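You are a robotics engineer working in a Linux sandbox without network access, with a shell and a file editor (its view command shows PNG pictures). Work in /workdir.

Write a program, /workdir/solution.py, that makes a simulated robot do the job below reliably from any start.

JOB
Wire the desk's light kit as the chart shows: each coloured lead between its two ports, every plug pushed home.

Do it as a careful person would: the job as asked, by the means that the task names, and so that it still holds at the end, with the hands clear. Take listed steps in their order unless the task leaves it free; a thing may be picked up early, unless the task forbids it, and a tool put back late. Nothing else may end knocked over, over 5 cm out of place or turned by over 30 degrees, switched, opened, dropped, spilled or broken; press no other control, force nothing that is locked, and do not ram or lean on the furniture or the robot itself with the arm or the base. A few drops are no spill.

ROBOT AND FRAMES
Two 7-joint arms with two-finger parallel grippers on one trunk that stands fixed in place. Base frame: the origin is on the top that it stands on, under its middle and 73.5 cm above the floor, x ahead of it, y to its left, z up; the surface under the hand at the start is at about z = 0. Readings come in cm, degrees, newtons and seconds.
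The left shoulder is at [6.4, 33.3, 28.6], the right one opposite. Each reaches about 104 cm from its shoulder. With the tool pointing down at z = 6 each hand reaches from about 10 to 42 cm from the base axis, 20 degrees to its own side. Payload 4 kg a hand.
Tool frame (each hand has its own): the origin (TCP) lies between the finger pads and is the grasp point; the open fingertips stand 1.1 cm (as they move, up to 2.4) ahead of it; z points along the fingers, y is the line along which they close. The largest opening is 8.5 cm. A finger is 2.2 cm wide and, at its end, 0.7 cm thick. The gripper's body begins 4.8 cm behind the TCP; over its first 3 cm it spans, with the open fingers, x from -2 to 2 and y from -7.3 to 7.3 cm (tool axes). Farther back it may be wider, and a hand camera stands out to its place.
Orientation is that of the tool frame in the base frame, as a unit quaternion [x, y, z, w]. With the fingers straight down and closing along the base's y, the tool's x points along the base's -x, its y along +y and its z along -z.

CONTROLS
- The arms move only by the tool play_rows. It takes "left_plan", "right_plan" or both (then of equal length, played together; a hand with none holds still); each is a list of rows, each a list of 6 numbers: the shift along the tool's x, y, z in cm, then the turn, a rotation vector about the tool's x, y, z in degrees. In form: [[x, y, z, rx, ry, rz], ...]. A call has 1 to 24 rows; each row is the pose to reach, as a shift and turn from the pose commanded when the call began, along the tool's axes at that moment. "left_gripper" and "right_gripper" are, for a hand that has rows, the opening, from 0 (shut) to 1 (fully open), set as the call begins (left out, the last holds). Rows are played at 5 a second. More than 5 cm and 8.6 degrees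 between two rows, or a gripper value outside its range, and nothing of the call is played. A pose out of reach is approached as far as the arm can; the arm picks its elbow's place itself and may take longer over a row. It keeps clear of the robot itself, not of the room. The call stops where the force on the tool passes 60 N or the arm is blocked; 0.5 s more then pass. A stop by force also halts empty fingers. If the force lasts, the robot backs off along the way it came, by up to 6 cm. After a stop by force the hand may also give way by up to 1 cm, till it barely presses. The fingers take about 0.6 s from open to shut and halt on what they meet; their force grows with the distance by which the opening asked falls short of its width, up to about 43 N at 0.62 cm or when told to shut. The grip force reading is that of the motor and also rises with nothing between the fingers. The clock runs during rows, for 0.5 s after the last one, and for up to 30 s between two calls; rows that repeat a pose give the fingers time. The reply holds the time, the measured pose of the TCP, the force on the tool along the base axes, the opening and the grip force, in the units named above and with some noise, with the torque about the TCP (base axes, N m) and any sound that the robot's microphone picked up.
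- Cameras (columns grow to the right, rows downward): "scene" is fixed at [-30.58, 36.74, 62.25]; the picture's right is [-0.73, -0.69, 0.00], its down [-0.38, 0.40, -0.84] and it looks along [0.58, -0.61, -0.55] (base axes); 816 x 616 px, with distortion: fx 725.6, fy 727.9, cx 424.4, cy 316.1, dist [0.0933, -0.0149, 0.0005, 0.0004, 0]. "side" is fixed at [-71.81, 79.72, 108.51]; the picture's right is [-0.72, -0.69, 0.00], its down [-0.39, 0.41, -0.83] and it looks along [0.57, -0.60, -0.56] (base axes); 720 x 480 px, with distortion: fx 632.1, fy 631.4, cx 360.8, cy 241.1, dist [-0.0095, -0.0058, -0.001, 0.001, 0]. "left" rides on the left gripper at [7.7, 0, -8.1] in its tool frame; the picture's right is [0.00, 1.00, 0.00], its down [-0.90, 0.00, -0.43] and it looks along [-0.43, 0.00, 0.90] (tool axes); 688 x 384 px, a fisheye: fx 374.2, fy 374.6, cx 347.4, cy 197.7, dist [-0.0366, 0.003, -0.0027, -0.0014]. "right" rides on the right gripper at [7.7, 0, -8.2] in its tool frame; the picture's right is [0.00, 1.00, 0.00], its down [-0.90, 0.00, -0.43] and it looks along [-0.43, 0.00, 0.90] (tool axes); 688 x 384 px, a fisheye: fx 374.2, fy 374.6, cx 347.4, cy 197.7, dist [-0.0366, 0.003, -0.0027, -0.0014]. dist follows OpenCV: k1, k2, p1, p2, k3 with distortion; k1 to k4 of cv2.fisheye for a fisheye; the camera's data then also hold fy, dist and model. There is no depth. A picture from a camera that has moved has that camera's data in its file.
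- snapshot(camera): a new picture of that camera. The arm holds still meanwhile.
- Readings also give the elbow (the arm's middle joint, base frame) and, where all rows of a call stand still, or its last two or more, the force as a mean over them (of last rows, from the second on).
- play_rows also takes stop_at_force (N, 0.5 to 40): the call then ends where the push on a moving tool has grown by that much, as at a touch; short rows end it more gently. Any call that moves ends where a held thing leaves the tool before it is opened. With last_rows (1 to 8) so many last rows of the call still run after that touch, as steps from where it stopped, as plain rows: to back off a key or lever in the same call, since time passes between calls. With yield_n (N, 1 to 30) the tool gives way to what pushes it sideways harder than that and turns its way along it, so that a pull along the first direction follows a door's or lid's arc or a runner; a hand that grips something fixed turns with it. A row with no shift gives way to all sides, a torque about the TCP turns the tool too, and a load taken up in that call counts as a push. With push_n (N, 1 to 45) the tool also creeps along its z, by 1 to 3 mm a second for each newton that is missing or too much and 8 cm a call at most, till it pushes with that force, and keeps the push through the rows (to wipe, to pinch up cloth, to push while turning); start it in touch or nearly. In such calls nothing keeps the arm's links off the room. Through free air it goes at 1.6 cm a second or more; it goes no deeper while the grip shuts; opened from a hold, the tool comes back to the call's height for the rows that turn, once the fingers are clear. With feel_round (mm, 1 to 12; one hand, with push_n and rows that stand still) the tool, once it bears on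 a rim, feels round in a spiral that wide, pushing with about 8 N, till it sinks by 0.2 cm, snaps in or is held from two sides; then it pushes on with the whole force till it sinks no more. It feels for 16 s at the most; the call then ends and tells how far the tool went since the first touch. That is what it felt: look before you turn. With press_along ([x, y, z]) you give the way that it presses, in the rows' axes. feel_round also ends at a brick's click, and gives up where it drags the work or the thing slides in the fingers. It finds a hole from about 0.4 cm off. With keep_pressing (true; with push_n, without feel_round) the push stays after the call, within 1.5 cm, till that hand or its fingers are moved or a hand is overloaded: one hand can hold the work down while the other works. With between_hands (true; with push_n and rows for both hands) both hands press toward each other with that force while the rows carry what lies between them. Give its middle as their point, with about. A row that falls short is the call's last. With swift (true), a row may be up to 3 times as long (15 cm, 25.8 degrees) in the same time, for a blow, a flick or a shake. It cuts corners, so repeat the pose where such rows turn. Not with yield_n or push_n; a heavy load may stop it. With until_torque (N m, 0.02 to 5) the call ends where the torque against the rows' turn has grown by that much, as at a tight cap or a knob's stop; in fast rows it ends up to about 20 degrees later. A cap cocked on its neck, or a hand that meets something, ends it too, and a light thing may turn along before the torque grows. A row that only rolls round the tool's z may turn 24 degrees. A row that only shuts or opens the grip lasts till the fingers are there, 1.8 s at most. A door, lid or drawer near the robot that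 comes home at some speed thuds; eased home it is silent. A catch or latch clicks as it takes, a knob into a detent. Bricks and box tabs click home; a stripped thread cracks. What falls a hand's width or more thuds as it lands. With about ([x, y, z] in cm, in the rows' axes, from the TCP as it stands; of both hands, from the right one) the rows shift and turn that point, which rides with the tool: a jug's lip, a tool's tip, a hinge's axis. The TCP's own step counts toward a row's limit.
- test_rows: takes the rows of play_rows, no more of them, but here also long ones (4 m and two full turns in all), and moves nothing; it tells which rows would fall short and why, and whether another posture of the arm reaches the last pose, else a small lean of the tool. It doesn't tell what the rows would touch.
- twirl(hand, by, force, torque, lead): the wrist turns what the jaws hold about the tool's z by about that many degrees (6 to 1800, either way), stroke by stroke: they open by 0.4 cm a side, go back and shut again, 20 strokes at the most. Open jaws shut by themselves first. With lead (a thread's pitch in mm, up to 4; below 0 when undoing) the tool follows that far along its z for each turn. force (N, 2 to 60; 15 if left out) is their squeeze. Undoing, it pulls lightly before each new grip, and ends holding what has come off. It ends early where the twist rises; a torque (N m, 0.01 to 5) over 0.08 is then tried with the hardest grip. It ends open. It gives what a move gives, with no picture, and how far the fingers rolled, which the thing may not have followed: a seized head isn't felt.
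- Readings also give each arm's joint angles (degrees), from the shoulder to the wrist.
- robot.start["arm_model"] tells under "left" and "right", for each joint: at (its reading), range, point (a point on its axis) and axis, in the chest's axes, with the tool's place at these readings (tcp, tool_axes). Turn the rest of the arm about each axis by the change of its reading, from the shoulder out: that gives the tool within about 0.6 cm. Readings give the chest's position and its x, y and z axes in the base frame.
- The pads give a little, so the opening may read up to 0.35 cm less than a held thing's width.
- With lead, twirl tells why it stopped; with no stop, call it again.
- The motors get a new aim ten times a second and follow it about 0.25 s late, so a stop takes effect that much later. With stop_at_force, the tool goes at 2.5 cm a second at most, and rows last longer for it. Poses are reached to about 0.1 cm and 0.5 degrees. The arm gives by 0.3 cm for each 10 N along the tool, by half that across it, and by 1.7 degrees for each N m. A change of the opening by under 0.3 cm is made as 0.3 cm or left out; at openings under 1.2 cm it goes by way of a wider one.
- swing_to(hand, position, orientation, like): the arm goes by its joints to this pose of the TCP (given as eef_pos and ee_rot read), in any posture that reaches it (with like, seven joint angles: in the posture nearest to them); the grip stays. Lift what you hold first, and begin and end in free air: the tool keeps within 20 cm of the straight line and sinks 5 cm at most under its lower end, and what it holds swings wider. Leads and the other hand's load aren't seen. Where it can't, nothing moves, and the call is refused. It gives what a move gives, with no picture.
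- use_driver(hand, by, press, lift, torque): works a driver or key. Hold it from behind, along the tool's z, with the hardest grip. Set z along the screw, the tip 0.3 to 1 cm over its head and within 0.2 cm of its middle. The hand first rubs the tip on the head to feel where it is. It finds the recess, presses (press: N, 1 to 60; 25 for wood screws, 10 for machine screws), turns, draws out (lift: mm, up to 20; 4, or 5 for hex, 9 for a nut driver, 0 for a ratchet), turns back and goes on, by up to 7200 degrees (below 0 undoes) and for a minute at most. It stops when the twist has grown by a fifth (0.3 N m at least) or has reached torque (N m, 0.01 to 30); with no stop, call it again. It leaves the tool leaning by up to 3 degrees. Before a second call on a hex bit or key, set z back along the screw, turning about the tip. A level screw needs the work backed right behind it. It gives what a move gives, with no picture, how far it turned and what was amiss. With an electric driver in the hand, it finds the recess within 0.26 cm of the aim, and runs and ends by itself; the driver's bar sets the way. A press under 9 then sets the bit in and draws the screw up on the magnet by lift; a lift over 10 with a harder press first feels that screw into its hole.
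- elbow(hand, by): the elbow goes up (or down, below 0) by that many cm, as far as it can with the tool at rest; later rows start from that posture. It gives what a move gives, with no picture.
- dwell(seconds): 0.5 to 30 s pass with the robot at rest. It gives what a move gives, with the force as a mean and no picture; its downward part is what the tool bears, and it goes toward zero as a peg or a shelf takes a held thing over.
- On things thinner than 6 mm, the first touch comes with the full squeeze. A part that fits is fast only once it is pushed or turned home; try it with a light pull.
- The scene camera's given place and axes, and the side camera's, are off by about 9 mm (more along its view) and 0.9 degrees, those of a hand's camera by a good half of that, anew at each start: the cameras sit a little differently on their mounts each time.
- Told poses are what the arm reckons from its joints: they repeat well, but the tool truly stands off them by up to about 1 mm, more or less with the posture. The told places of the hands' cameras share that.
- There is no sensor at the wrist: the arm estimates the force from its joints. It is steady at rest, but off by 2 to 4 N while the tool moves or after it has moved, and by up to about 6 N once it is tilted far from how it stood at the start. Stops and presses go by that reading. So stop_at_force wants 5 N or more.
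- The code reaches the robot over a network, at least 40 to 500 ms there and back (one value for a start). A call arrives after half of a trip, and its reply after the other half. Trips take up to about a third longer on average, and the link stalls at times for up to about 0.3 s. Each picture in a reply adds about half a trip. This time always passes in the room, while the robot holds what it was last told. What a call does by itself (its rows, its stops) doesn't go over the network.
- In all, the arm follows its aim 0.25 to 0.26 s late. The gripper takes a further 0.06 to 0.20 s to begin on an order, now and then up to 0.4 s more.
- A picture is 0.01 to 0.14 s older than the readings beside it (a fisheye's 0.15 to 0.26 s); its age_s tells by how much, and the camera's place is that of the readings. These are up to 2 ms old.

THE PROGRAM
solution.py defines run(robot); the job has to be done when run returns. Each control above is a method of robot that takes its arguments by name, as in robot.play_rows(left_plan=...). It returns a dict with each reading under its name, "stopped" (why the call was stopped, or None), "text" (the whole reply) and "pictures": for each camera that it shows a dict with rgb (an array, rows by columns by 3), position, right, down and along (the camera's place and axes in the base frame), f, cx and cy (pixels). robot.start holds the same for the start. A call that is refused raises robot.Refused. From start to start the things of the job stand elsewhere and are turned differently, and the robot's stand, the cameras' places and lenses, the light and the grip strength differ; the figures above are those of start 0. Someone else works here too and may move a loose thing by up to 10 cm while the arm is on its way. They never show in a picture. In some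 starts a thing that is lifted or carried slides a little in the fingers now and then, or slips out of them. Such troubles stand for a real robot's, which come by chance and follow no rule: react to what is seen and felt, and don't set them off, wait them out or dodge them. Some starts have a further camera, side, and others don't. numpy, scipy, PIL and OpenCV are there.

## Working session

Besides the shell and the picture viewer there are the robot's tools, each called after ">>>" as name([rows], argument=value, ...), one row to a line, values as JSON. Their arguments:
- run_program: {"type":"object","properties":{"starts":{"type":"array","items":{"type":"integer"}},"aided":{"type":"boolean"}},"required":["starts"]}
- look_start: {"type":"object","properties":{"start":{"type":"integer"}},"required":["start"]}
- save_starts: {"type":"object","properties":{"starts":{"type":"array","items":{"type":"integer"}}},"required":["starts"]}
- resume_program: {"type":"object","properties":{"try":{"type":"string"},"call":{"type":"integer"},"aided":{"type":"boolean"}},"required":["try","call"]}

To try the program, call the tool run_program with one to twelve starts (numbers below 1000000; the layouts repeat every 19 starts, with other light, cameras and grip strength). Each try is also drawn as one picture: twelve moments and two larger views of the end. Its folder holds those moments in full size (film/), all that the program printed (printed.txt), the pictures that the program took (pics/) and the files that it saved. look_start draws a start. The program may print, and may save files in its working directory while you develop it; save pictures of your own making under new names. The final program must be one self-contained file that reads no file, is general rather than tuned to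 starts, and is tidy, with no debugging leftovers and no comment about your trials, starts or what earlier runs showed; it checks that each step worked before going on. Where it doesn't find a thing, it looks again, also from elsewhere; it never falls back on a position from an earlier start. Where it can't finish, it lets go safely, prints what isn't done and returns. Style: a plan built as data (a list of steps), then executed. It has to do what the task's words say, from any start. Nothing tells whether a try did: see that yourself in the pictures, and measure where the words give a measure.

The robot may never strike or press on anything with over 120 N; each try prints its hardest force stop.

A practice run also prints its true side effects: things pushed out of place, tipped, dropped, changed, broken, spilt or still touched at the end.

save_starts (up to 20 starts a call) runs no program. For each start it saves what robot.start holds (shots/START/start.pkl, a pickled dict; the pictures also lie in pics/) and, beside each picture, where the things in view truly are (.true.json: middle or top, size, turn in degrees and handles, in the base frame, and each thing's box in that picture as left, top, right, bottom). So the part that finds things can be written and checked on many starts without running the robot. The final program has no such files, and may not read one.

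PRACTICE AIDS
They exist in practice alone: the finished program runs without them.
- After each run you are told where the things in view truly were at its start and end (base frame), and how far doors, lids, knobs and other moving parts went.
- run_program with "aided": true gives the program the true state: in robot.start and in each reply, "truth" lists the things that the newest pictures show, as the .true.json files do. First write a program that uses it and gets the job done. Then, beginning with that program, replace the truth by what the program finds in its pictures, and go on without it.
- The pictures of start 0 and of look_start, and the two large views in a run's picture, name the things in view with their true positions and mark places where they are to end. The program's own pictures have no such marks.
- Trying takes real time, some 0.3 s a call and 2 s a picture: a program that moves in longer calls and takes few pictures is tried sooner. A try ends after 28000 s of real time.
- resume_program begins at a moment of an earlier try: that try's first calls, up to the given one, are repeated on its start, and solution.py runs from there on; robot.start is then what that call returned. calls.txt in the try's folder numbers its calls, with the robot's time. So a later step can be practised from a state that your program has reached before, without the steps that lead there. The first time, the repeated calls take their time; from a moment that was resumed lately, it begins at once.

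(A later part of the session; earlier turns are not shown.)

```bash
cd /workdir; cat src/a_head.py src/b_arm.py src/c_view.py
```

```text
from collections import Counter
from dataclasses import dataclass, field, replace
from functools import cache, cached_property
from itertools import product

import numpy as np
import cv2
from scipy import ndimage
from scipy.optimize import least_squares
from scipy.spatial.transform import Rotation as Rot

UP = np.array([0.0, 0.0, 1.0])


def unit(v):
    v = np.asarray(v, float)
    return v / np.maximum(np.linalg.norm(v, axis=-1, keepdims=True), 1e-9)


def turn(yaw=0.0, pitch=0.0, roll=0.0):
    """Frame whose x points along yaw, nose raised by pitch, rolled about that x (degrees)."""
    return Rot.from_euler("ZYX", [yaw, -pitch, roll], degrees=True).as_matrix()


def tool_down(yaw=0.0, lean=0.0, roll=0.0):
    """Tool axes with the fingers down, the camera facing along yaw, the tips leaning forward."""
    return turn(yaw, 0, roll) @ turn(0, lean) @ np.diag([-1.0, 1.0, -1.0])


# ---------------------------------------------------------------- the arms

HOVER = 9.0  # how far back from a grasp the hand stops to look

# Balls (x, y, z, radius) that wrap the hand and wrist, in the tool frame, and the mast, in the base frame.
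HAND_BALLS = np.array([[0, 0, -1, 1.7], [0, 4.2, -6, 2.2], [0, -4.2, -6, 2.2], [0, 0, -10.5, 4.0],
                       [7.9, 0, -9.0, 2.4], [-6.5, 0, -11, 2.2], [6, 2.4, -17, 2.8], [6, -2.4, -17, 2.8],
                       [0, 0, -17, 4.0], [0, 0, -24, 4.0], [0, 0, -31, 4.8]])
MAST_BALLS = np.array([[0, 0, 3, 4.8], [0, 0, 7.5, 4.5], [4, 0, 10, 3.3], [-5, 0, 10, 4]]
                      + [[(12 - z) * 0.18, 0, z, 2.4] for z in range(15, 80, 5)] + [[-12, 0, 88, 9]])


def gaps(a, b):
    """Smallest gap between two batches of balls."""
    d = np.linalg.norm(a[..., :, None, :3] - b[..., None, :, :3], axis=-1)
    return (d - a[..., :, None, 3] - b[..., None, :, 3]).min((-1, -2))


def hand_balls(p, R):
    """The balls round the hand for a batch of tool poses."""
    centres = p[:, None] + HAND_BALLS[:, :3] @ R.transpose(0, 2, 1)
    return with_radius(centres, HAND_BALLS[:, 3])


def with_radius(points, radius):
    return np.concatenate([points, np.broadcast_to(radius, points.shape[:-1])[..., None]], -1)


class Chain:
    """Kinematics of one arm, for batches of joint angles in degrees."""

    def __init__(self, start, side):
        model = start["arm_model"][side]
        origin, axes = np.array(start["chest position"]), np.array(start["chest axes"]).T
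        self.at = np.array(model["at"])
        self.low, self.high = np.array(model["range"]).T
        self.points = np.array(model["point"]) @ axes.T + origin
        self.axes = unit(np.array(model["axis"]) @ axes.T)
        self.tcp = axes @ model["tcp"] + origin
        self.tool = axes @ np.array(model["tool_axes"]).T
        self.wrist = np.linalg.norm(self.tcp - self.points[5])
        self.skew = np.array([np.cross(np.eye(3), a) for a in self.axes])
        self.skew2 = self.skew @ self.skew

    def forward(self, q):
        angle = np.radians(q - self.at)[:, :, None, None]
        steps = np.eye(3) + np.sin(angle) * self.skew + (1 - np.cos(angle)) * self.skew2
        R, shift = np.tile(np.eye(3), (len(q), 1, 1)), 0.0
        points, axes = np.empty((2, len(q), 7, 3))
        for i in range(7):
            points[:, i], axes[:, i] = R @ self.points[i] + shift, R @ self.axes[i]
            R = R @ steps[:, i]
            shift = points[:, i] - R @ self.points[i]
        return R @ self.tcp + shift, R @ self.tool, points, axes

    def solve(self, q, p, R, rounds):
        """Damped least squares towards the poses; joints near their ends are eased away from them."""
        for k in range(rounds + 1):
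            here, facing, points, axes = self.forward(q)
            twist = Rot.from_matrix(R @ facing.transpose(0, 2, 1)).as_rotvec()
            error = np.c_[p - here, 20 * twist]
            if k == rounds:
                return q, np.linalg.norm(error, axis=1)
            Jt = np.concatenate([np.cross(axes, here[:, None] - points), 20 * axes], 2)
            J = Jt.transpose(0, 2, 1)
            ease = np.maximum(0, self.low + 20 - q) - np.maximum(0, q - self.high + 20)
            ease = np.radians(ease) * [0.4, 0.4, 0.4, 0, 0.4, 0.4, 0.4] * (k < rounds - 2)
            rest = error[..., None] - J @ ease[..., None]
            step = (Jt @ np.linalg.solve(J @ Jt + 0.5 * np.eye(6), rest))[..., 0] + ease
            step /= np.maximum(1, np.abs(step).max(1) / 0.4)[:, None]
            q = np.clip(q + np.degrees(step), self.low, self.high)

    def balls(self, q):
        """Balls round the hand, the forearm and the upper arm with its column."""
        p, R, points, _ = self.forward(q)

        def line(i, j, ts):
            return points[:, None, i] + np.array(ts)[:, None] * (points[:, None, j] - points[:, None, i])

        forearm = with_radius(line(3, 5, [0.2, 0.4, 0.6, 0.8]), 4.4)
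        upper = with_radius(line(1, 3, np.linspace(0, 1, 7)), [6, 5.5, 5, 4.5, 5, 5.5, 6])
        column = with_radius(line(0, 1, [-1, -0.5, 0, 0.5]), 4.8)
        return hand_balls(p, R), forearm, upper, column

    def strain(self, q, others):
        """How awkward the postures are (0 is easy, 100 and more impossible) among the other balls."""
        hand, forearm, upper, column = self.balls(q)
        room = np.minimum(gaps(np.concatenate([hand, forearm, upper], 1), others),
                          gaps(hand, np.concatenate([upper[:, :4], column], 1)))
        spare = np.minimum(q - self.low, self.high - q) * [1, 1, 1, 3, 1, 1, 1]
        elbow = upper[:, -1, 2]
        return (np.maximum(0, 1 - spare / 25) ** 2).sum(1) * 12 + np.maximum(0, 4 - room) ** 2 * 0.8 \
            + np.maximum(0, 62 - elbow) ** 2 * 0.01 + np.maximum(0, 10 - q[:, 5]) * 0.1 \
            + 100 * ((room < 0.3) | (elbow < 32) | (spare.min(1) < 1.5))

    def seeds(self, p):
        """Elbow-up guesses for a tool near p: the elbow to either side, the wrist rolled either way."""
        bearing = np.degrees(np.arctan2(p[1] - self.points[0, 1], p[0] - self.points[0, 0]))
        sense = np.sign(self.axes[0, 2])
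        return np.array([[sense * (bearing + side), 25, -sense * side * 1.2, 100, 0, 60, roll]
                         for side in (-60, -25, 25, 60) for roll in (-100, 0, 100)], float)

    def postures(self, paths, others, now):
        """For paths of poses: the easiest joint angles to start each with, coming from now, and the strain on its way."""
        p, R = (np.array([[pose[part] for pose in path] for path in paths]) for part in (0, 1))
        q = np.array([np.vstack([self.seeds(start), now]) for start in p[:, 0]])
        count = q.shape[1]
        p, R, q = np.repeat(p, count, 0), np.repeat(R, count, 0), q.reshape(-1, 7)
        strains = []
        for k in range(p.shape[1]):
            q, miss = self.solve(q, p[:, k], R[:, k], 10 if k else 30)
            first = first if k else q
            strains.append(self.strain(q, others) + 100 * (miss > 0.1))
        strain = (np.max(strains, 0) + np.mean(strains, 0) + 0.015 * abs(first - now).max(1)).reshape(-1, count)
        return first.reshape(-1, count, 7)[np.arange(len(paths)), strain.argmin(1)], strain.min(1)


class Hand:
    """One arm of the robot: keeps its last readings and the pose that it was told to hold."""

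    def __init__(self, robot, side):
        self.robot, self.side, self.chain = robot, side, Chain(robot.start, side)
        self.outward = 1 if side == "left" else -1
        self.mount, self.mat_colours, self.board, self.clicked = np.zeros(6), np.zeros((0, 3)), None, False
        self.note(robot.start)
        self.aim = self.pose
        self.base = self.chain.points[0] * [1, 1, 0]
        self.rest = self.base + [20, 22 * self.outward, 36], tool_down(180)
        self.rest_joints = self.chain.postures([[self.rest]], MAST_BALLS, self.joints)[0][0]
        self.rest_balls = np.vstack([balls[0] for balls in self.chain.balls(self.rest_joints[None])]) + [0, 0, 0, 1.2]
        self.obstacles = MAST_BALLS

    def note(self, reply):
        read = {k[len(self.side) + 1:]: v for k, v in reply.items() if k.startswith(self.side + "_")}
        self.pose = np.array(read["eef_pos"], float), Rot.from_quat(read["ee_rot"]).as_matrix()
        self.joints = np.array(read["joint angles"], float)
        self.width, self.force = read["width"], np.array(read["ft_force"], float)
        self.clicked = self.clicked or "snap" in str(reply.get("heard"))
        self.reply = reply

    def ease(self, p, R):
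        """A quick test of a batch of poses: how many centimetres they are from being out of reach or in the way."""
        span = np.linalg.norm(p - R[..., 2] * self.chain.wrist - self.chain.points[1], axis=-1)
        return np.minimum.reduce([span - 25.2, 72.8 - span, gaps(hand_balls(p, R), self.obstacles) - 0.3])

    def ease_from_above(self, p, R):
        """The same for grasps, with the poses from which the hand looks at them."""
        return np.minimum(self.ease(p, R), self.ease(p - HOVER * R[:, :, 2], R))

    def look(self):
        reply = self.robot.snapshot(camera=self.side)
        dump(self, reply)
        view = View(reply["pictures"][self.side], self.pose, self.width, self.mount, self.mat_colours)
        self.mat_colours = view.mat_colours
        return view

    def row(self, p, R):
        at, facing = self.aim
        return np.r_[facing.T @ (p - at), Rot.from_matrix(facing.T @ R).as_rotvec(degrees=True)].tolist()

    def play(self, poses, grip=None, **options):
        """Plays up to 24 poses as rows. True if nothing stopped them."""
        options[self.side + "_plan"] = [self.row(*pose) for pose in poses]
        if grip is not None:
            options[self.side + "_gripper"] = float(np.clip(grip / 8.5, 0, 1))
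        self.note(self.robot.play_rows(**options))
        log('      play', self.side, len(poses), grip, poses[-1][0], self.pose[0], 'F', self.reply[self.side + '_ft_force'], 'w', self.width, self.reply.get('heard'), (self.reply['stopped'] or '')[:150], self.reply['clock'])
        whole = not self.reply["stopped"] and "out of reach" not in self.reply["text"]
        self.aim = poses[-1] if whole else self.pose
        return whole

    def move(self, *corners, step=4.0, settle=1, grip=None, **options):
        """Goes in straight lines through the corner poses. True if it arrived."""
        poses = spread([self.aim, *corners], step, 8.0)
        poses += poses[-1:] * settle
        return all(self.play(poses[i:i + 24], grip, **options) for i in range(0, len(poses), 24))

    def grip(self, opening):
        self.play([self.aim] * 3, opening)

    def raised(self, p, height):
        """A point that is lower than the height, lifted to it and drawn in so that it stays in reach."""
        inward = (self.base + [24, 0, 0] - p) * max(0.0, 1 - 57 / np.linalg.norm((p - self.base)[:2]))
        return p if p[2] > height - 0.5 else np.r_[(p + inward)[:2], height]

    def glide(self, p):
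        """Goes straight to a point without turning, if the arm can. True if it arrived."""
        pose = p, self.aim[1]
        return np.allclose(p, self.aim[0]) or (self.can_follow(pose) and self.move(pose))

    def can_follow(self, *corners):
        poses = spread([self.aim, *corners], 60.0, 60.0)
        answer = self.robot.test_rows(**{self.side + "_plan": [self.row(*pose) for pose in poses]})
        log('      test', answer['text'][:300]) if "fall short" in answer["text"] else 0
        return "fall short" not in answer["text"]

    def swing_is_clear(self, start, end):
        """Whether the hand stays over the things on the desk, and before its charts, between two postures."""
        x, _, z, radius = self.chain.balls(np.linspace(start, end, 25))[0].reshape(-1, 4).T
        return np.all(z - radius > np.where(x + radius > (self.board.x + 10.5 if self.board else 38), 29, 9.5))

    def travel(self, p, R, like=None):
        """Goes through free air to a pose, in an easy posture or the one given. True if it arrived."""
        if like is None:
            (like,), (strain,) = self.chain.postures([[(p, R)]], self.obstacles, self.joints)
            if strain >= 100:
                return False
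        for height in (0, 22, 30, 38):
            ends = np.array([self.raised(self.aim[0], height), self.raised(p, height)])
            q, miss = self.chain.solve(np.array([self.joints, like]), ends, np.array([self.aim[1], R]), 12)
            if miss.max() < 0.3 and self.swing_is_clear(*q) and self.glide(ends[0]) and self.swing(ends[1], R, q[1]):
                return self.glide(p)
        return self.can_follow((p, R)) and self.move((p, R))

    def swing(self, p, R, like):
        try:
            self.note(self.robot.swing_to(hand=self.side, position=p.tolist(), like=like.tolist(),
                                          orientation=Rot.from_matrix(R).as_quat().tolist()))
        except self.robot.Refused as refusal:
            log('      refused', refusal)
            return False
        log('      swing', self.side, p, self.pose[0] - p, like.round(), self.joints.round(), self.reply['stopped'], self.reply['clock'])
        arrived = np.linalg.norm(self.pose[0] - p) < 0.5
        self.aim = (p, R) if arrived else self.pose
        return arrived


def spread(corners, step, angle):
    """Poses along straight lines through the corners, at most step cm and angle degrees apart."""
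    poses = []
    for (p0, R0), (p1, R1) in zip(corners, corners[1:]):
        twist = Rot.from_matrix(R0.T @ R1).as_rotvec(degrees=True)
        n = int(max(np.linalg.norm(np.subtract(p1, p0)) / step, np.linalg.norm(twist) / angle)) + 1
        poses += [(p0 + np.subtract(p1, p0) * t, R0 @ Rot.from_rotvec(twist * t, degrees=True).as_matrix())
                  for t in np.arange(1, n + 1) / n]
    return poses


# ---------------------------------------------------------------- pictures

CAMERA_PLACE, CAMERA_AXES = [7.7, 0, -8.15], np.array([[0, 1, 0], [-0.9, 0, -0.43], [-0.43, 0, 0.9]]).T


def fingertip(width):
    """How far the fingertips stand ahead of the TCP at this opening."""
    return np.sqrt(5.75 ** 2 - (width / 2 - 0.57) ** 2) - 3.32


def finger_boxes(width):
    """Low and high corners of boxes round the finger on the tool's +y side, from its pad to the gripper's body."""
    side, tip = width / 2, fingertip(width)
    return np.array([[[-1.1, side, tip - 3.8], [1.1, side + 0.8, tip]],
                     [[-0.8, side + 0.7, tip - 4.6], [0.8, side + 1.5, tip - 0.9]],
                     [[-1.95, side + 0.1, -7.5], [1.95, side + 1.4, tip - 3.85]],
                     [[-1.35, side + 0.1, -7.5], [1.35, side + 3.2, tip - 4.5]],
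                     [[-1.35, 1.0, -7.5], [1.35, side * 0.6 + 4.6, tip - 5.6]],
                     [[-2.0, 1.0, -12.0], [2.0, 7.3, -4.8]]])


def corners(low, high):
    return np.array([[x, y, z] for x in (low[0], high[0]) for y in (low[1], high[1]) for z in (low[2], high[2])])


def fill(image, pixels, value):
    """Paints the convex hull of the pixel positions."""
    hull = cv2.convexHull(np.clip(np.round(pixels * 16), -1e5, 1e5).astype(np.int32))
    cv2.fillConvexPoly(image, hull, value, shift=4)


class View:
    """A hand camera's picture, with the tool's pose, the camera's mount error and the colours that it saw on the mat."""

    def __init__(self, picture, tool, width, mount, mat_colours):
        self.picture, self.tool, self.width = picture, tool, width
        self.rgb = picture["rgb"].astype(np.float32)
        told = np.array([picture["right"], picture["down"], picture["along"]], float).T
        self.told = np.array(picture["position"], float), Rot.from_matrix(told).as_matrix()
        self.focal = np.array([picture["f"], picture["fy"]])
        self.middle = np.array([picture["cx"], picture["cy"]])
        self.remount(mount)
        mat = grid(np.zeros(3), [1, 0, 0], np.arange(12, 26), [0, 1, 0], np.arange(-40, 10))
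        self.mat_colours = np.vstack([mat_colours, self.at(self.rgb, mat)[self.at(self.open_sight, mat) > 0.99]])

    def remount(self, mount):
        p, R = self.told
        self.p, self.R = p + R @ mount[:3], R @ Rot.from_rotvec(mount[3:], degrees=True).as_matrix()

    def stretch(self, angle):
        return np.polyval([*self.picture["dist"][::-1], 1.0], angle * angle)

    def pixels(self, points):
        q = (np.asarray(points, float) - self.p) @ self.R
        r = np.maximum(np.hypot(q[..., 0], q[..., 1]), 1e-9)
        angle = np.minimum(np.arctan2(r, q[..., 2]), 1.3)
        return self.middle + self.focal * q[..., :2] * (angle * self.stretch(angle) / r)[..., None]

    def at(self, image, points, outside=0.0):
        """Values of an image of this picture's size at a 2-d array of points in the room."""
        return cv2.remap(image, self.pixels(points).astype(np.float32), None, cv2.INTER_LINEAR,
                         borderMode=cv2.BORDER_CONSTANT, borderValue=(outside,) * 3)

    @cached_property
    def open_sight(self):
        """1 where the gripper does not hide the room."""
        image = np.ones(self.rgb.shape[:2], np.float32)
        for low, high in finger_boxes(self.width):
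            for mirror in ([1, 1, 1], [1, -1, 1]):
                points = corners(np.maximum(low, [-9, 0, -7]), high) * mirror
                fill(image, self.pixels(self.tool[0] + points @ self.tool[1].T), 0.0)
        return cv2.erode(image, np.ones((3, 3)))

    @cached_property
    def shades(self):
        """For each pixel, how much it looks like each kind of plastic, judged against the green mat."""
        rgb = cv2.GaussianBlur(self.rgb, (0, 0), 0.6)
        rgb = rgb / np.median(self.mat_colours, 0)
        mat = (rgb.max(2) < 1.07 * rgb.min(2)) & (rgb.min(2) > 0.4)
        r, g, b = (rgb / (np.median(rgb[mat], 0) if mat.any() else 1)).astype(np.float32).transpose(2, 0, 1)
        found = {"red": (r - g) / (r + g + 0.16) / 0.3,
                 "yellow": np.minimum((g - b) / (g + b + 0.16) / 0.2, (r - b) / (r + b + 0.16) / 0.26),
                 "blue": np.minimum((b - r) / (b + r + 0.16) / 0.28, (b - g) / (b + g + 0.16) / 0.2)}
        found = {name: np.clip(image * 1.7 - 0.7, 0, 1) for name, image in found.items()}
        found["yellow"] *= 1 - found["red"]
        found["coloured"] = np.maximum.reduce(list(found.values()))
        plain = 1 - cv2.dilate(found["coloured"], np.ones((3, 3)))
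        around = cv2.morphologyEx(cv2.GaussianBlur(np.minimum(g, 1.1), (0, 0), 2), cv2.MORPH_CLOSE, np.ones((41, 41)))
        found["dark"] = np.clip((0.82 - np.maximum.reduce([r, g, b]) / (around + 0.01)) / 0.3, 0, 1) * plain
        grey = cv2.GaussianBlur(((r + b) / 2 - g) / (g + 0.03), (0, 0), 0.8)
        found["black"] = np.clip(grey / 0.07 - 0.15, 0, 1) * plain
        return found


def grid(origin, row_axis, rows, column_axis, columns):
    """Points of a plane: origin + rows along one axis + columns along another."""
    return origin + np.multiply.outer(rows, row_axis)[:, None] + np.multiply.outer(columns, column_axis)[None]


def peak(score):
    """Row, column (between cells) and height of the highest point of a score map."""
    i, j = np.unravel_index(np.argmax(score), score.shape)
    if not (0 < i < score.shape[0] - 1 and 0 < j < score.shape[1] - 1):
        return float(i), float(j), -1.0

    def vertex(a, b, c):
        return 0.5 * (a - c) / min(a - 2 * b + c, -1e-9)

    return i + vertex(*score[i - 1:i + 2, j]), j + vertex(*score[i, j - 1:j + 2]), float(score[i, j])
```

```bash
cd /workdir; cat src/e_board.py src/f_leads.py
```

```text
# ---------------------------------------------------------------- the kit's board

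# Each port's place along the board (to the left of DIMMER A) and how it looks.
PORTS = {"PAD": (27.0, "slot"), "POWER USB": (18.25, "framed slot"), "POWER 12 V": (12.25, "ring"),
         "DIMMER IN": (4.5, "hole"), "DIMMER A": (0.0, "hole"), "DIMMER B": (-4.5, "hole"),
         "SPOT": (-11.0, "hole"), "STRIP": (-17.15, "hole")}
PORT_HEIGHT = 3.7


@dataclass
class Board:
    """The board's frame: the origin on the table under DIMMER A, x into the ports, y to the left."""
    x: float
    y: float
    yaw: float

    @cached_property
    def axes(self):
        return turn(self.yaw)

    def world(self, points):
        return np.asarray(points, float) @ self.axes.T + [self.x, self.y, 0]

    def local(self, points):
        return (np.asarray(points, float) - [self.x, self.y, 0]) @ self.axes

    def port(self, name):
        return self.world([0, PORTS[name][0], PORT_HEIGHT])


@cache
def port_template(look, cell, blur):
    half = 1.05 if "slot" in look else 0.7
    z, y = np.meshgrid(*[np.arange(-round(h / cell), round(h / cell) + 1) * cell for h in (0.62, half)],
                       indexing="ij")
    outside = np.maximum(abs(y) - 0.66, abs(z) - 0.3) if "slot" in look else np.hypot(y, z) - 0.34
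    shade = np.exp(-((outside - 0.06) / 0.06) ** 2) if look in ("ring", "framed slot") \
        else np.clip(outside / cell + 0.5, 0, 1)
    return cv2.GaussianBlur(shade.astype(np.float32), (0, 0), blur / cell)


def port_scores(view, look, centre, along, reach, cell):
    """How well a port of this look matches at each cell within reach (up, along) of a point on the port faces."""
    template = port_template(look, cell, round(0.0022 * np.linalg.norm(centre - view.p) + 0.01, 2))
    rows, columns = [np.arange(-n, n + 1) * cell for n in np.array(template.shape) // 2 + np.round(np.divide(reach, cell))]
    patch = view.at(view.rgb.mean(2), grid(centre, UP, rows, along, columns))
    return np.nan_to_num(cv2.matchTemplate(patch, template, cv2.TM_CCOEFF_NORMED), posinf=0, neginf=0)


def find_board(view):
    """The board's rough frame, from the row of ports that matches best anywhere in front of the robot."""
    cell, best = 0.08, (0.45, None)
    for x in np.arange(view.p[0] + 6, view.p[0] + 26, 0.5):
        centre = np.array([x, view.p[1], PORT_HEIGHT])
        scores = {look: cv2.dilate(port_scores(view, look, centre, [0, 1, 0], (1.8, 56), cell), np.ones((7, 9)))
                  for look in {look for _, look in PORTS.values()}}
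        total = np.mean([np.roll(scores[look], -round(y / cell), 1) for y, look in PORTS.values()], 0)
        i, j = np.unravel_index(np.argmax(total), total.shape)
        if total[i, j] > best[0]:
            best = total[i, j], centre + cell * np.array([0, j - total.shape[1] // 2, i - total.shape[0] // 2])
    log('find_board', best)
    return None if best[1] is None else Board(best[1][0], best[1][1], 0.0)


def sight_ports(view, board, reach):
    """The ports that are seen within reach of where they should be: places on the board, and pixels."""
    cell, places, pixels = 0.04, [], []
    for name, (y, look) in PORTS.items():
        scores = port_scores(view, look, board.port(name), board.axes[:, 1], (reach, reach), cell)
        i, j, score = peak(scores)
        seen = board.world(np.array([0, y, PORT_HEIGHT]) + cell * np.array([0, j - len(scores) // 2, i - len(scores) // 2]))
        if score > 0.7 and view.at(view.open_sight, seen[None, None]) > 0.99:
            places.append([0, y, PORT_HEIGHT])
            pixels.append(view.pixels(seen))
    return np.reshape(places, (-1, 3)), np.reshape(pixels, (-1, 2))


def adjust(views, owners, board):
    """Fits the ports in the views, which were taken by hand 0 or 1 as owners tells.

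    Unknown are the board's frame, each camera's mount error, and how far each arm stands off its told poses, on the
    whole and at each view. Gives for each hand the mount error and the board's frame, or None if it fits badly.
    """
    likely = np.r_[10, 10, 5, np.tile([0.45] * 6 + [0.06] * 2, 2), [0.03] * 3 * len(views)]

    def fitted(x, k):
        own = x[3 + 8 * k:11 + 8 * k]
        return own[:6], Board(board.x + x[0] + own[6], board.y + x[1] + own[7], board.yaw + x[2])

    def misses(x):
        for view, k, shift, (places, pixels) in zip(views, owners, x[19:].reshape(-1, 3), sightings):
            mount, frame = fitted(x, k)
            view.remount(mount)
            yield view.pixels(frame.world(places) + shift) - pixels

    def softened(x):
        miss = np.vstack(list(misses(x))).ravel() / 0.5
        return np.r_[miss / (1 + (miss / 2) ** 2) ** 0.25, x / likely]

    x = np.zeros(len(likely))
    for reach in (2.0, 1.0, 0.4):
        sightings = []
        for view, k in zip(views, owners):
            view.remount(fitted(x, k)[0])
            sightings.append(sight_ports(view, fitted(x, k)[1], reach))
        x = least_squares(softened, x, x_scale=likely, ftol=1e-4).x
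    off = [np.linalg.norm(miss, axis=1) for miss in misses(x)]
    good = [[(miss < 1.2).sum() for miss, owner in zip(off, owners) if owner == k] for k in (0, 1)]
    log('adjust', good, [len(o) for o in off], np.median(np.concatenate(off)), *[(fitted(x, k)[0], np.array([*vars(fitted(x, k)[1]).values()])) for k in (0, 1)], abs(x[19:]).max())
    return [fitted(x, k) if sum(good[k]) >= 12 and np.count_nonzero(good[k]) >= 3 else None for k in (0, 1)]


# ---------------------------------------------------------------- plugs and cords

CORD_LENGTH = 21
SEATED = 1.48  # from a port's face to the middle of a plug that is home
TIP = 2.4  # from a plug's middle to the end of its metal tip, and to the end of its boot


def half_body(colour):
    return np.array([1.3, 0.85, 0.6] if colour == "black" else [1.4, 0.7, 0.7])


@cache
def plug_parts(colour):
    """Corner points of a plug's body, boot and metal tip, and of the room in which its cord may leave."""
    def ring(x, radius):
        return [[x, radius * np.cos(a), radius * np.sin(a)] for a in np.arange(12) * np.pi / 6]

    if colour == "black":
        low, high, tip = [-1.33, -0.8, -0.6], [1.28, 0.8, 0.6], corners([1.2, -0.6, -0.22], [2.27, 0.6, 0.22])
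    else:
        low, high, tip = [-1.37, -0.7, -0.68], [1.46, 0.7, 0.68], np.array(ring(1.46, 0.27) + ring(TIP, 0.27))
    core = corners(np.add(low, 0.28), np.subtract(high, 0.28))
    rounding = unit(np.indices((3, 3, 3)).reshape(3, -1).T - 1)
    return ((core[:, None] + 0.28 * rounding).reshape(-1, 3), np.array(ring(-1.35, 0.46) + ring(-TIP, 0.27)),
            tip, np.array(ring(-2.3, 0.5) + ring(-4.0, 1.2)))


@dataclass(eq=False)
class Plug:
    """A plug's middle and axes (x towards its tip), the port that it sits in, if any, and whether it is home there."""
    colour: str
    centre: np.ndarray
    axes: np.ndarray
    port: str = None
    quality: float = 1.0
    home: bool = False

    @property
    def yaw(self):
        return np.degrees(np.arctan2(self.axes[1, 0], self.axes[0, 0]))

    def world(self, points):
        return self.centre + np.asarray(points, float) @ self.axes.T

    def moved(self, change):
        """The plug shifted along and turned about (degrees) its own axes."""
        return replace(self, centre=self.world(change[:3]),
                       axes=self.axes @ Rot.from_rotvec(change[3:], degrees=True).as_matrix())


@dataclass
class Lead:
    """A lead's two plugs (none if not found), its cord as points from the first one's boot on, and how plain each is."""
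    colour: str
    plugs: list = field(default_factory=list)
    cord: np.ndarray = field(default_factory=lambda: np.zeros((0, 3)))
    plain: np.ndarray = None


def evidence(view, board, shade, points):
    """How much the points look like the shade, and how much that counts: not where other things cover them."""
    layers = np.dstack([view.shades[shade], view.shades["coloured"], view.open_sight])
    seen, coloured, open_sight = np.moveaxis(view.at(layers, points), 2, 0)
    weight = open_sight * np.clip(1 - coloured + seen, 0, 1)
    eye, ray = board.local(view.p), (points - view.p) @ board.axes
    for height, edge in ((0, -0.7), (1.8, -0.7), (6.1, -0.1)):
        crossing = eye + ray * (height - eye[2]) / np.minimum(ray[..., 2:], -1e-3)
        weight *= (crossing[..., 0] < edge) | (abs(crossing[..., 1] - 3) > 30)
    return seen, weight


class Patch:
    """A view's surroundings of a plug, on a plane that is square to the line of sight."""
    CELL, CELLS, FINER = 0.06, 132, 3

    def __init__(self, view, board, plug):
        self.eye, self.range = view.p, np.linalg.norm(plug.centre - view.p)
        along = unit(plug.centre - view.p)
        right = unit(np.cross(view.R[:, 1], along))
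        self.axes = np.array([right, np.cross(along, right), along]).T
        ticks = (np.arange(self.CELLS) - (self.CELLS - 1) / 2) * self.CELL
        points = grid(plug.centre, self.axes[:, 1], ticks, right, ticks)
        self.seen, self.weight = evidence(view, board, plug.colour, points)
        self.dark = view.at(view.shades["dark"], points)

    def draw(self, plug, parts):
        size = self.CELLS * self.FINER
        image = np.zeros((size, size), np.float32)
        for part in parts:
            q = (plug.world(plug_parts(plug.colour)[part]) - self.eye) @ self.axes
            fill(image, q[:, :2] / q[:, 2:] * self.range * self.FINER / self.CELL + (size - 1) / 2, 1.0)
        image = cv2.resize(image, (self.CELLS,) * 2, interpolation=cv2.INTER_AREA)
        return cv2.GaussianBlur(image, (0, 0), 0.7 + self.range / 60)

    def outline(self, plug):
        """Where the plug's colour should show: a USB tip looks black too, a pin hides what is behind it."""
        if plug.colour == "black":
            return self.draw(plug, (0, 1, 2))
        pin_shows = (self.eye - plug.centre) @ plug.axes[:, 0] > 1.5
        return self.draw(plug, (0, 1)) * (1 - self.draw(plug, (2,)) if pin_shows else 1)

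    def focus(self, plug):
        """The weights, narrowed to the plug and a rim round it."""
        return self.weight * cv2.dilate(self.outline(plug), np.ones((19, 19))) * (1 - self.draw(plug, (3,)))


def fit_plug(views, board, plug, freedom, rounds=8):
    """Moves the plug till its outline fits the views; freedom is the likely error of each of its six coordinates."""
    patches = [patch for patch in (Patch(view, board, plug) for view in views) if patch.focus(plug).sum() > 200]
    if not patches:
        return replace(plug, quality=0.0)
    free, change = np.flatnonzero(freedom), np.zeros(6)
    steps, stiffness = np.diag([0.06, 0.06, 0.08, 3, 3, 3])[free], np.diag(4.0 / np.array(freedom)[free] ** 2)
    for _ in range(rounds):
        normal, pull = stiffness.copy(), -stiffness @ change[free]
        for patch in patches:
            weight = patch.focus(plug.moved(change)).ravel() * min(1.0, (20 / patch.range) ** 2)
            miss = (patch.seen - patch.outline(plug.moved(change))).ravel()
            slopes = np.array([(patch.outline(plug.moved(change + step)) - patch.outline(plug.moved(change - step))).ravel()
                               for step in steps]) / (2 * steps.sum(1))[:, None]
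            normal += slopes * weight @ slopes.T
            pull += slopes * weight @ miss
        step = np.linalg.solve(normal, pull)
        change[free] += 1.5 * step
        if np.all(abs(step) < 0.15 * steps.sum(1)):
            break
    plug = plug.moved(change)
    wrong = area = dark = body = shown = 0.0
    for patch in patches:
        weight, outline = patch.focus(plug), patch.outline(plug)
        wrong, area = wrong + (weight * (patch.seen - outline) ** 2).sum(), area + (weight * outline).sum()
        weight = weight * patch.draw(plug, (0,))
        dark, body = dark + (weight * patch.dark).sum(), body + weight.sum()
        shown = max(shown, (patch.weight * outline).sum() / (outline.sum() + 1))
    quality = (1 - wrong / (area + 1)) * min(1.0, 0.4 + shown)
    return replace(plug, quality=quality * (min(1.0, 4 * dark / (body + 1)) if plug.colour == "black" else 1))


def tilted(views, board, plug):
    """The loose plug with one end raised, if the views agree that it lies so, as it does where its cord rests on something."""
    fit = fit_plug(views, board, plug, [0.4, 0.4, 0.5, 0, 15, 8], 14)
    pitch = np.degrees(np.arcsin(fit.axes[2, 0]))
    log('    tilt', round(pitch, 1), fit.centre - plug.centre, round(fit.quality, 2))
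    if abs(pitch) < 5 or fit.quality < 0.8:
        return plug
    pitch -= np.sign(pitch) * max(0.0, 5 - (abs(pitch) - 5) / 3)
    return replace(plug, centre=plug.centre + UP * 1.1 * abs(np.sin(np.radians(pitch))), axes=turn(plug.yaw, pitch))


@cache
def plug_template(colour, yaw, cell):
    """Weights that add up what a plug covers, seen from above, and take off a rim round it."""
    ticks = np.arange(-round(3.3 / cell), round(3.3 / cell) + 1) * cell
    x, y, _ = (grid(np.zeros(3), [1, 0, 0], ticks, [0, 1, 0], ticks) @ turn(yaw)).transpose(2, 0, 1)
    outside = np.minimum(np.maximum(abs(x) - 1.3, abs(y) - half_body(colour)[1]), np.maximum(abs(x + 1.8) - 0.6, abs(y) - 0.33))
    if colour == "black":
        outside = np.minimum(outside, np.maximum(abs(x - 1.8) - 0.6, abs(y) - 0.6))
    inside, rim = outside < -0.03, (outside > 0.35) & (outside < 0.8) & (x > -TIP)
    return (inside / inside.sum() - rim / rim.sum()).astype(np.float32) / 2


def spot_plugs(views, board, colour, low, high, count):
    """Likely places of loose plugs between two corners of the table, the likeliest first."""
    cell, yaws = 0.15, range(-180, 180, 15)
    points = grid(0.8 * UP, [1, 0, 0], np.arange(low[0], high[0], cell), [0, 1, 0], np.arange(low[1], high[1], cell))
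    seen, weight = np.array([evidence(view, board, colour, points) for view in views]).transpose(1, 0, 2, 3)
    weight *= np.array([(np.linalg.norm(points - view.p, axis=2) / 40) ** -3 for view in views]) * 10
    signed = ((2 * seen - 1) * weight).sum(0) / (weight.sum(0) + 0.2)
    scores = np.array([cv2.filter2D(signed, -1, plug_template(colour, yaw, cell)) for yaw in yaws])
    found = []
    while len(found) < count and scores.max() > 0.45:
        k, i, j = np.unravel_index(np.argmax(scores), scores.shape)
        found.append(Plug(colour, points[i, j] * [1, 1, 0] + UP * half_body(colour)[2], turn(yaws[k]), quality=scores[k, i, j]))
        blank = np.arange(k - 7, k + 8) % len(yaws) if colour == "black" else slice(None)
        scores[blank, max(i - 13, 0):i + 14, max(j - 13, 0):j + 14] = 0
    return found


def follow_cord(views, board, plug, far_plug, bends, rises):
    """Follows the cord from the plug's boot in steps of 1 cm. Gives its points, how plainly each is seen, and a mark."""
    shade = "dark" if plug.colour == "black" else plug.colour
    bends, rises = [a.ravel() for a in np.meshgrid(np.radians(np.union1d(bends, np.negative(bends))),
                                                   np.union1d(rises, np.negative(rises)))]
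    paths, heading = plug.world([np.outer(np.linspace(TIP, -TIP, 7), [1, 0, 0])]), np.radians([plug.yaw + 180])
    gain, plain = np.zeros(1), np.ones((1, 1))
    for left in range(CORD_LENGTH - 1, -1, -1):
        parent = np.repeat(np.arange(len(paths)), len(bends))
        bend, rise = np.tile(bends, len(paths)), np.tile(rises, len(paths))
        heading, start = heading[parent] + bend, paths[parent, -1]
        end = start + unit(np.c_[np.cos(heading), np.sin(heading), rise])
        end[:, 2] = np.maximum(end[:, 2], 0.22)
        probes = np.stack([(start + end) / 2, end], 1)
        seen, weight = np.array([evidence(view, board, shade, probes) for view in views]).transpose(1, 0, 2, 3)
        look = (((seen * weight).sum(0) + 0.1) / (weight.sum(0) + 0.2)).mean(1)
        look *= np.linalg.norm(paths[parent, :-1, :2] - end[:, None, :2], axis=2).min(1) > 0.85
        gain = gain[parent] + look - np.minimum(1.2 * bend ** 2, 0.6 * abs(bend)) \
            - 0.3 * abs(rise) * (end[:, 2] > 0.22) - 0.02 * end[:, 2]
        rank = gain.copy()
        if far_plug is not None:
            rank -= 1.5 * np.maximum(0, np.linalg.norm(end - far_plug.world([-TIP, 0, 0]), axis=1) - left - 0.7)
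        order = np.argsort(-rank)[:3000]
        _, first = np.unique(np.round(np.c_[end * 4, heading * 5][order]) @ [1e9, 1e6, 1e3, 1], return_index=True)
        keep = order[np.sort(first)[:150]]
        paths = np.concatenate([paths[parent[keep]], end[keep, None]], 1)
        heading, gain, plain = heading[keep], gain[keep], np.c_[plain[parent[keep]], look[keep]]
    return paths[0, -CORD_LENGTH - 1:], plain[0], gain[0] / CORD_LENGTH


def trace_cord(views, board, plug, far_plug=None):
    """Follows the cord as a smooth curve or, if it gets lost that way, with kinks and also from its other end."""
    points, plain, mark = follow_cord(views, board, plug, far_plug, (0, 8, 16, 24), (0, 0.2, 0.4))
    traces, kinks = [(points, plain, mark + 0.03)], ((0, 8, 18, 32, 50, 75, 105), (0, 0.35, 0.9))
    if (plain < 0.65).sum() > 2:
        traces.append(follow_cord(views, board, plug, far_plug, *kinks))
        if far_plug is not None:
            points, plain, mark = follow_cord(views, board, far_plug, plug, *kinks)
            if np.linalg.norm(points[-1] - plug.world([-TIP, 0, 0])) < 1.5:
                traces.append((points[::-1], plain[::-1], mark))
    return max(traces, key=lambda trace: trace[2])


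def cord_offset(view, board, colour, point, across):
    """How far the cord lies to the side of a point. None if it is not close by."""
    offsets = np.arange(-1.2, 1.21, 0.05)
    points = grid(point, across, offsets, unit(np.cross(across, UP)), np.linspace(-0.8, 0.8, 9))
    seen, weight = evidence(view, board, "dark" if colour == "black" else colour, points)
    profile = ndimage.gaussian_filter1d((seen * weight).sum(1) / (weight.sum(1) + 1), 3)
    k = np.argmax(profile - 0.15 * abs(offsets))
    return offsets[k] if profile[k] > 0.35 and abs(offsets[k]) < 0.9 else None


def seated_plug(board, colour, port):
    return Plug(colour, board.port(port) - SEATED * board.axes[:, 0], board.axes, port)


def find_lead(views, board, colour, seated):
    """Looks for the lead's loose plugs and its cord; seated lists its plugs that sit in their ports."""
    rated = []
    if len(seated) < 2:
        for guess in spot_plugs(views, board, colour, (-1, board.y - 48), (board.x + 3, board.y + 50), 8):
            if all(np.linalg.norm((guess.centre - plug.centre)[:2]) > 1.0 for plug in seated):
                plug = fit_plug(views, board, guess, [1, 1, 0, 0, 0, 20], 5)
                mark = trace_cord(views, board, plug)[2] if plug.quality > 0.72 else 0
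                log('   cand', colour, plug.centre, round(plug.yaw), np.array([guess.quality, plug.quality, mark]))
                if mark > 0.48:
                    rated.append((plug.quality + mark / 2, plug))
    plugs = seated + [plug for rating, plug in sorted(rated, key=lambda pair: -pair[0]) if rating > 1.155]
    if not plugs:
        return Lead(colour)
    for second in plugs[1:]:
        if 1.3 < np.linalg.norm(second.centre - plugs[0].centre) < CORD_LENGTH + 2 * TIP + 2:
            cord, plain, mark = trace_cord(views, board, plugs[0], second)
            if second.port or (mark > 0.53 and np.linalg.norm(cord[-1] - second.world([-TIP, 0, 0])) < 3):
                return Lead(colour, [plugs[0], second], cord, plain)
    cord, plain, _ = trace_cord(views, board, plugs[0])
    heading = unit((cord[-1] - cord[-3]) * [1, 1, 0])
    centre = (cord[-1] + (TIP + 0.5) * heading) * [1, 1, 0] + UP * half_body(colour)[2]
    guess = Plug(colour, centre, turn(np.degrees(np.arctan2(heading[1], heading[0]))))
    return Lead(colour, [plugs[0], fit_plug(views, board, guess, [0.7, 0.4, 0, 0, 0, 10])], cord, plain)


def lies_under(views, lead, other):
    """Whether the other lead covers this one's cord somewhere."""
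    mine, theirs = (resample(np.vstack([x.plugs[0].centre, x.cord, x.plugs[1].centre]), 0.15) for x in (lead, other))
    apart = np.linalg.norm(mine[:, None, :2] - theirs[None, :, :2], axis=2)
    i, j = np.unravel_index(np.argmin(apart), apart.shape)
    if apart[i, j] > 0.25 or abs(mine[i, 2] - theirs[j, 2]) > 1:
        return apart[i, j] <= 0.25 and mine[i, 2] < theirs[j, 2]

    def gap(colour, line, k):
        shade = "dark" if colour == "black" else colour
        return sum((1 - view.at(view.shades[shade], line[None, max(k - 6, 0):k + 7])).mean() for view in views)

    return gap(lead.colour, mine, i) > gap(other.colour, theirs, j)


def resample(line, step):
    """Points at even steps along a line of points."""
    length = np.r_[0, np.cumsum(np.linalg.norm(np.diff(line, axis=0), axis=1))]
    at = np.linspace(0, length[-1], int(length[-1] / step) + 2)
    return np.stack([np.interp(at, length, column) for column in line.T], 1)
```

```bash
cd /workdir; sed -n 1,260p src/g_plan.py
```

```text
# ---------------------------------------------------------------- choosing what to do next

WIRING = {"black": ("PAD", "POWER USB"), "red": ("POWER 12 V", "DIMMER IN"),
          "yellow": ("DIMMER A", "SPOT"), "blue": ("DIMMER B", "STRIP")}
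CARRY_HEIGHT = 6.3
LEANS = (0, 4, -4, 7, -7, 10, -10, 14, -14, 17, -17, 20, -20)  # of the hand towards the tip of a plug that it takes


@dataclass
class Carry:
    """One thing picked up and set down: a plug taken to a port or, without a port, a lead laid elsewhere."""
    plug: Plug
    grasp: tuple
    opening: float
    goal: tuple
    cost: float
    hand: Hand
    lift: float
    port: str = None
    roll: float = 0.0
    long_way: bool = False
    cord_point: np.ndarray = None
    posture: np.ndarray = None
    release: float = 0.0
    outcome: tuple = None

    def resembles(self, other):
        return self.hand is other.hand and all(np.allclose(a[0], b[0], atol=1.5) and np.allclose(a[1], b[1], atol=0.1)
                                               for a, b in ((self.grasp, other.grasp), (self.goal, other.goal)))

    def path(self, board):
        """The tool's poses from over the grasp to the goal, and up again. A plug is held up where only mat is behind it."""
        (p, R), (goal, facing), inward = self.grasp, self.goal, board.axes[:, 0]
        sight = facing @ np.subtract([0, 0, 1.8], CAMERA_PLACE)
        back = inward * (np.clip(CARRY_HEIGHT * sight @ inward / -sight[2] + 0.6, 3.6, 9) if self.port else 0)
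        free = p - inward * (1.5 if self.plug.port else 0)
        lifted = free + UP * self.lift
        over = (goal - back + UP * (CARRY_HEIGHT - PORT_HEIGHT if self.port else self.lift), facing)
        half_turn = Rot.from_rotvec(Rot.from_matrix(R.T @ facing).as_rotvec() / 2).as_matrix()
        halfway = (lifted + over[0]) / 2, turn(180 * self.long_way) @ R @ half_turn
        return [(p - HOVER * R[:, 2], R), (p, R), (free, R), (lifted, R), halfway, over, (goal, facing),
                (goal - 5 * facing[:, 2], facing)]


def carried(pose, source, target):
    """The pose that a tool takes when it moves the frame source onto the frame target."""
    change = target[1] @ source[1].T
    return target[0] + change @ (pose[0] - source[0]), change @ pose[1]


def plug_balls(plug):
    wide = plug.colour == "black"
    return with_radius(plug.world(np.outer([-1.9, -0.7, 0, 0.7, 1.9], [1, 0, 0])),
                       [0.4, *[0.88 if wide else 0.75] * 3, 0.6 if wide else 0.35])


def furniture(board):
    """Balls along the edges that fingers coming from above could meet: the board, its neighbours, the robot's feet."""
    edges = [[(6, -27.3, 1.4), (-0.3, -27.3, 1.4), (-0.4, -24, 1.6), (-0.5, 32, 1.8)],
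             [(4, -25.4, 4), (0, -25.4, 4), (0, 30.5, 4)], [(4, -25.4, 5.9), (0, -25.4, 5.9), (0, 30.5, 5.9)],
             [(1.2, -25, 7), (1.2, 30.5, 7)], [(4, -25, 7), (4, 30.5, 7)],
             [(4, 34, 3.4), (-6.5, 34, 3.4), (-6.5, 42, 3.4)], [(-20, 44, 4), (4, 44, 4)],
             [(-19, -38, 2), (4, -38, 2)], [(-17, -38, 7.5), (4, -38, 7.5)]]
    points = [board.world(resample(np.array(edge, float), 0.6)) for edge in edges]
    circle = np.array([[np.cos(a), np.sin(a), 0] for a in np.linspace(0, 2 * np.pi, 48)])
    points += [circle * 5 + [x, y, z] for x, y, _ in FEET for z in (1, 5, 9)]
    return with_radius(np.vstack(points), 0.3)


FEET = np.array([[0, 0, 0], [6, 33, 0], [6, -33, 0]])


def on_mat(board, points):
    """Which points lie on the free part of the desk."""
    x, y, _ = np.moveaxis(board.local(points), -1, 0)
    feet = np.linalg.norm(points[..., None, :2] - FEET[:, :2], axis=-1).min(-1)
    return (x < -1.2) & (y > -31) & (y < 33) & (feet > 6.5) & (points[..., 0] > 4)


def clearance(p, R, opening, balls, over_plug=False):
    """For a batch of grasps, the room between the balls and the fingers with the space that they close on."""
    near = balls[np.linalg.norm(balls[:, None, :2] - p[None, :, :2], axis=2).min(1) < 13]
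    q = (near[None, :, :3] - p[:, None]) @ R
    q[..., 1] = abs(q[..., 1])
    boxes = finger_boxes(opening)
    boxes[0, 0, 1] = 0
    room = np.full(q.shape[:2], 3.0)
    for low, high in boxes:
        room = np.minimum(room, np.linalg.norm(np.maximum(0, np.maximum(low - q, q - high)), axis=2) - near[:, 3])
    if over_plug:
        covering = (near[:, 2] > 1.5) & (near[:, 3] != 0.3) & (abs(q[..., 0]) < 3.0) & (q[..., 1] < 0.9)
        room[covering] = np.minimum(room[covering], 0)
    return room.min(1, initial=3.0)


def grasp_pose(point, yaw, lean, roll, opening, bite=0.6, floor=0.1):
    """Tool pose for a pinch at a point: bite deep in the fingers, or as deep as the floor under their tips allows."""
    R, tip = tool_down(yaw, lean, roll), fingertip(opening)
    droop = 1.1 * abs(R[2, 0]) + (opening / 2 + 0.7) * abs(R[2, 1])
    bite = min(bite, (point[2] - floor - droop) / -R[2, 2])
    return point - (tip - bite) * R[:, 2], R, bite


@cache
def plug_holds(colour, opening):
    """Tool poses that take a lying plug for plugging it in, in the plug's own frame, and how unhandy each is."""
    height = half_body(colour)[2]
    choices = [(facing, lean, back + max(0.0, 0.042 * lean - 0.1)) for facing in (-1, 1) for lean in LEANS
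               for back in (0.3, 0.75) if back < 0.5 or lean < 10]
    p, R, _ = map(np.array, zip(*[grasp_pose(np.array([-back, 0, height]), 180 * (facing < 0), -facing * lean, 0, opening)
                                  for facing, lean, back in choices]))
    return p - UP * height, R, [(lean / 14) ** 2 * 0.7 + back - 0.3 + 0.5 * (facing > 0) for facing, lean, back in choices]


def headings_along(line):
    """The directions of a line's strides seen from above, in radians, without jumps."""
    x, y = np.diff(line[:, :2], axis=0).T
    return np.unwrap(np.arctan2(y, x))


def bending(headings):
    """The tightest bend in a cord, in radians a centimetre, from the headings along its lead."""
    return abs(headings[..., 3:-1] - headings[..., 1:-3]).max(-1) / 2


def dragged(line, anchored, index, shift, twist):
    """How a lead comes to lie for a batch of moves, each taking its line at an index, shifting and turning it there.

    The lead is a springy chain whose ends, the plugs, have most of the friction; an anchored first plug stays put.
    Gives the points of the line, the headings between them, and its tightest bend on the way.
    """
    count, lengths = len(line), np.linalg.norm(np.diff(line[:, :2], axis=0), axis=1)
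    start = np.r_[line[0, :2], headings_along(line)]
    bends, follows = np.diff(np.eye(count + 1)[2:], axis=0), np.tri(count, count - 1, -1)
    spring = 1000 * bends.T @ bends
    friction = np.r_[20, np.ones(count - 2), 20] * np.where(line[:, 2] > 0.9, 0.1, 1)
    friction[:2] += 1e4 * anchored
    held = abs(np.arange(count) - np.clip(index, 0.5, count - 1.5)[:, None]) < 1.1
    flat = line[:, 0] + 1j * line[:, 1]
    state, points, tightest = np.tile(start, (len(index), 1)), np.tile(flat, (len(index), 1)), 0.0
    for part in [*np.linspace(0, 1, 9)[1:], 0]:
        pinned = held & (part > 0)
        goal = (flat - flat[index, None]) * np.exp(1j * np.radians(twist * part))[:, None]
        goal = np.where(pinned, goal + (flat[index] + part * shift)[:, None], points)
        for _ in range(3):
            links = lengths * np.exp(1j * state[:, 2:])
            slopes = np.concatenate([np.broadcast_to([1, 1j], (*points.shape, 2)), 1j * links[:, None] * follows], 2)
            weighted = slopes.conj().transpose(0, 2, 1) * np.where(pinned, 1e4, friction / (abs(goal - points) + 0.3))[:, None]
            pull = (weighted @ (goal - points)[..., None]).real - spring @ (state - 0.8 * start)[..., None]
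            state = state + np.linalg.solve((weighted @ slopes).real + spring, pull)[..., 0]
            points = state[:, :2] @ [[1], [1j]] + lengths * np.exp(1j * state[:, 2:]) @ follows.T
        tightest = np.maximum(tightest, bending(state[:, 2:]))
    return np.stack([points.real, points.imag, points.real * 0 + line[:, 2]], 2), state[:, 2:], tightest


def crowding(room):
    return np.where(room < 0.08, 100, 0) + 6 * np.maximum(0, 0.6 - room) ** 2 + 0.2 * np.maximum(0, 1.5 - room)


def loop_of(board, ports):
    """Where a lead will run once it is plugged into both ports."""
    a, b = (PORTS[name][0] for name in ports)
    radius = abs(a - b) / 2
    leg = SEATED + TIP + max(0.0, CORD_LENGTH + 0.5 - np.pi * radius) / 2 + 0.5
    bow = [(-leg - radius * np.sin(t), (a + b) / 2 + (a - b) / 2 * np.cos(t), 3.3) for t in np.linspace(0, np.pi, 12)]
    return board.world(resample(np.array([(0, a, 3.7), *bow, (0, b, 3.7)]), 0.5))


def depth_in(points, loop):
    """How far points lie inside a loop, seen from above; below 0 outside it."""
    outline = loop[:, :2].astype(np.float32)
    return np.array([cv2.pointPolygonTest(outline, (float(x), float(y)), True) for x, y, _ in points])


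def risk_under(points, loop, margin):
    """How surely things at these points are covered by a loop: 1 up to the margin outside it, 0 well beyond that."""
    return np.clip(1 + (depth_in(points, loop) + margin) / 2, 0, 1)


def crosses(line, other):
    """Whether two lines of points meet, seen from above."""
    a, b = (resample(np.array(points)[:, :2], 0.4) for points in (line, other))
    return np.linalg.norm(a[:, None] - b, axis=2).min() < 0.3


def side_by_side(colour, other):
    """Whether the chart has these two leads beside each other, so that they have no reason to cross."""
    a, b = (sorted(PORTS[port][0] for port in WIRING[name]) for name in (colour, other))
    return a[1] < b[0] or b[1] < a[0]


class Planner:
    """Chooses the next carry from the leads as they lie."""

    def __init__(self, hands, hand, leads, under, tries, barred):
        self.hands, self.hand, self.board = hands, hand, hand.board
        self.leads, self.under, self.tries, self.barred = leads, under, tries, barred
        self.fixed = furniture(self.board)
        self.loops = {colour: loop_of(self.board, ports) for colour, ports in WIRING.items()}
        self.loose = [plug for lead in leads.values() for plug in lead.plugs if not plug.home]
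        self.chance = np.random.default_rng(sum(tries.values()))
        self.arrivals = cache(self.arrivals)

    def partner(self, plug):
        return next(other for other in self.leads[plug.colour].plugs if other is not plug)

    def cord_from(self, plug):
        lead = self.leads[plug.colour]
        return lead.cord if lead.plugs[0] is plug else np.vstack([plug.world([-TIP, 0, 0]), lead.cord[-2::-1]])

    def line_to(self, plug):
        """The whole lead as points, from its other plug's middle to this one's."""
        partner = self.partner(plug)
        return np.vstack([partner.centre, partner.world([-TIP, 0, 0]), self.cord_from(plug)[-2::-1], plug.centre])

    def route(self, plug, port):
        """The way over the desk that the plug takes to the port."""
        return [plug.centre, *self.board.world([(-x, PORTS[port][0], PORT_HEIGHT) for x in (7, SEATED)])]

    def hooks(self, colour, way):
        """Whether carrying this lead along the way would take it back over one that it lies under, and link the two."""
        return any(crosses(way, self.line_to(self.leads[other].plugs[0]))
                   for other in self.under[colour] if side_by_side(colour, other))

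    def sweep(self, plug, headings):
        """By how many degrees the plug has to turn for a lead with these headings to end as a plain bow, with no curl."""
        first, last = np.degrees(headings[..., 0]), np.degrees(headings[..., -1])
        bow = -180 if self.port_for(plug) == WIRING[plug.colour][0] else 180
        return 360 * np.round((first + bow) / 360) + self.board.yaw - last

    def port_for(self, plug):
        left, right = WIRING[plug.colour]
        other = self.partner(plug)
        if plug.port or other.port:
            return plug.port or (left if other.port == right else right)
        return left if self.board.local(plug.centre)[1] > self.board.local(other.centre)[1] else right

    def others(self, colour):
        """Balls for everything but the lead of this colour."""
        leads = [lead for lead in self.leads.values() if lead.colour != colour and lead.plugs]
        return np.vstack([self.fixed] + [plug_balls(plug) for lead in leads for plug in lead.plugs]
                         + [with_radius(resample(lead.cord, 0.4), 0.24) for lead in leads])

    def arrivals(self, colour, port, opening):
        """The holds with which an arm reaches the port: the hold's number, the arm, its roll and pose there, the cost."""
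        p, R, costs = plug_holds(colour, opening)
        found = []
        for hand in self.hands:
            home = seated_plug(hand.board, colour, port)
            for roll in (0,) if colour == "black" else (0, 10, -10, 18, -18):
                axes = home.axes @ turn(roll=roll)
                goal, facing = home.centre + p @ axes.T, axes @ R
                reached = np.minimum(hand.ease(goal, facing), hand.ease(goal + [-3.6, 0, 2.6], facing)) > 0
                found += [(k, hand, roll, (goal[k], facing[k]), costs[k] + 0.06 * abs(roll) + 0.5 * (hand is not self.hand))
                          for k in np.flatnonzero(reached)]
        return found

    def insertions(self, plug, port, balls, plays=(0.3, 0.45, 0.7), margin=0.0):
```

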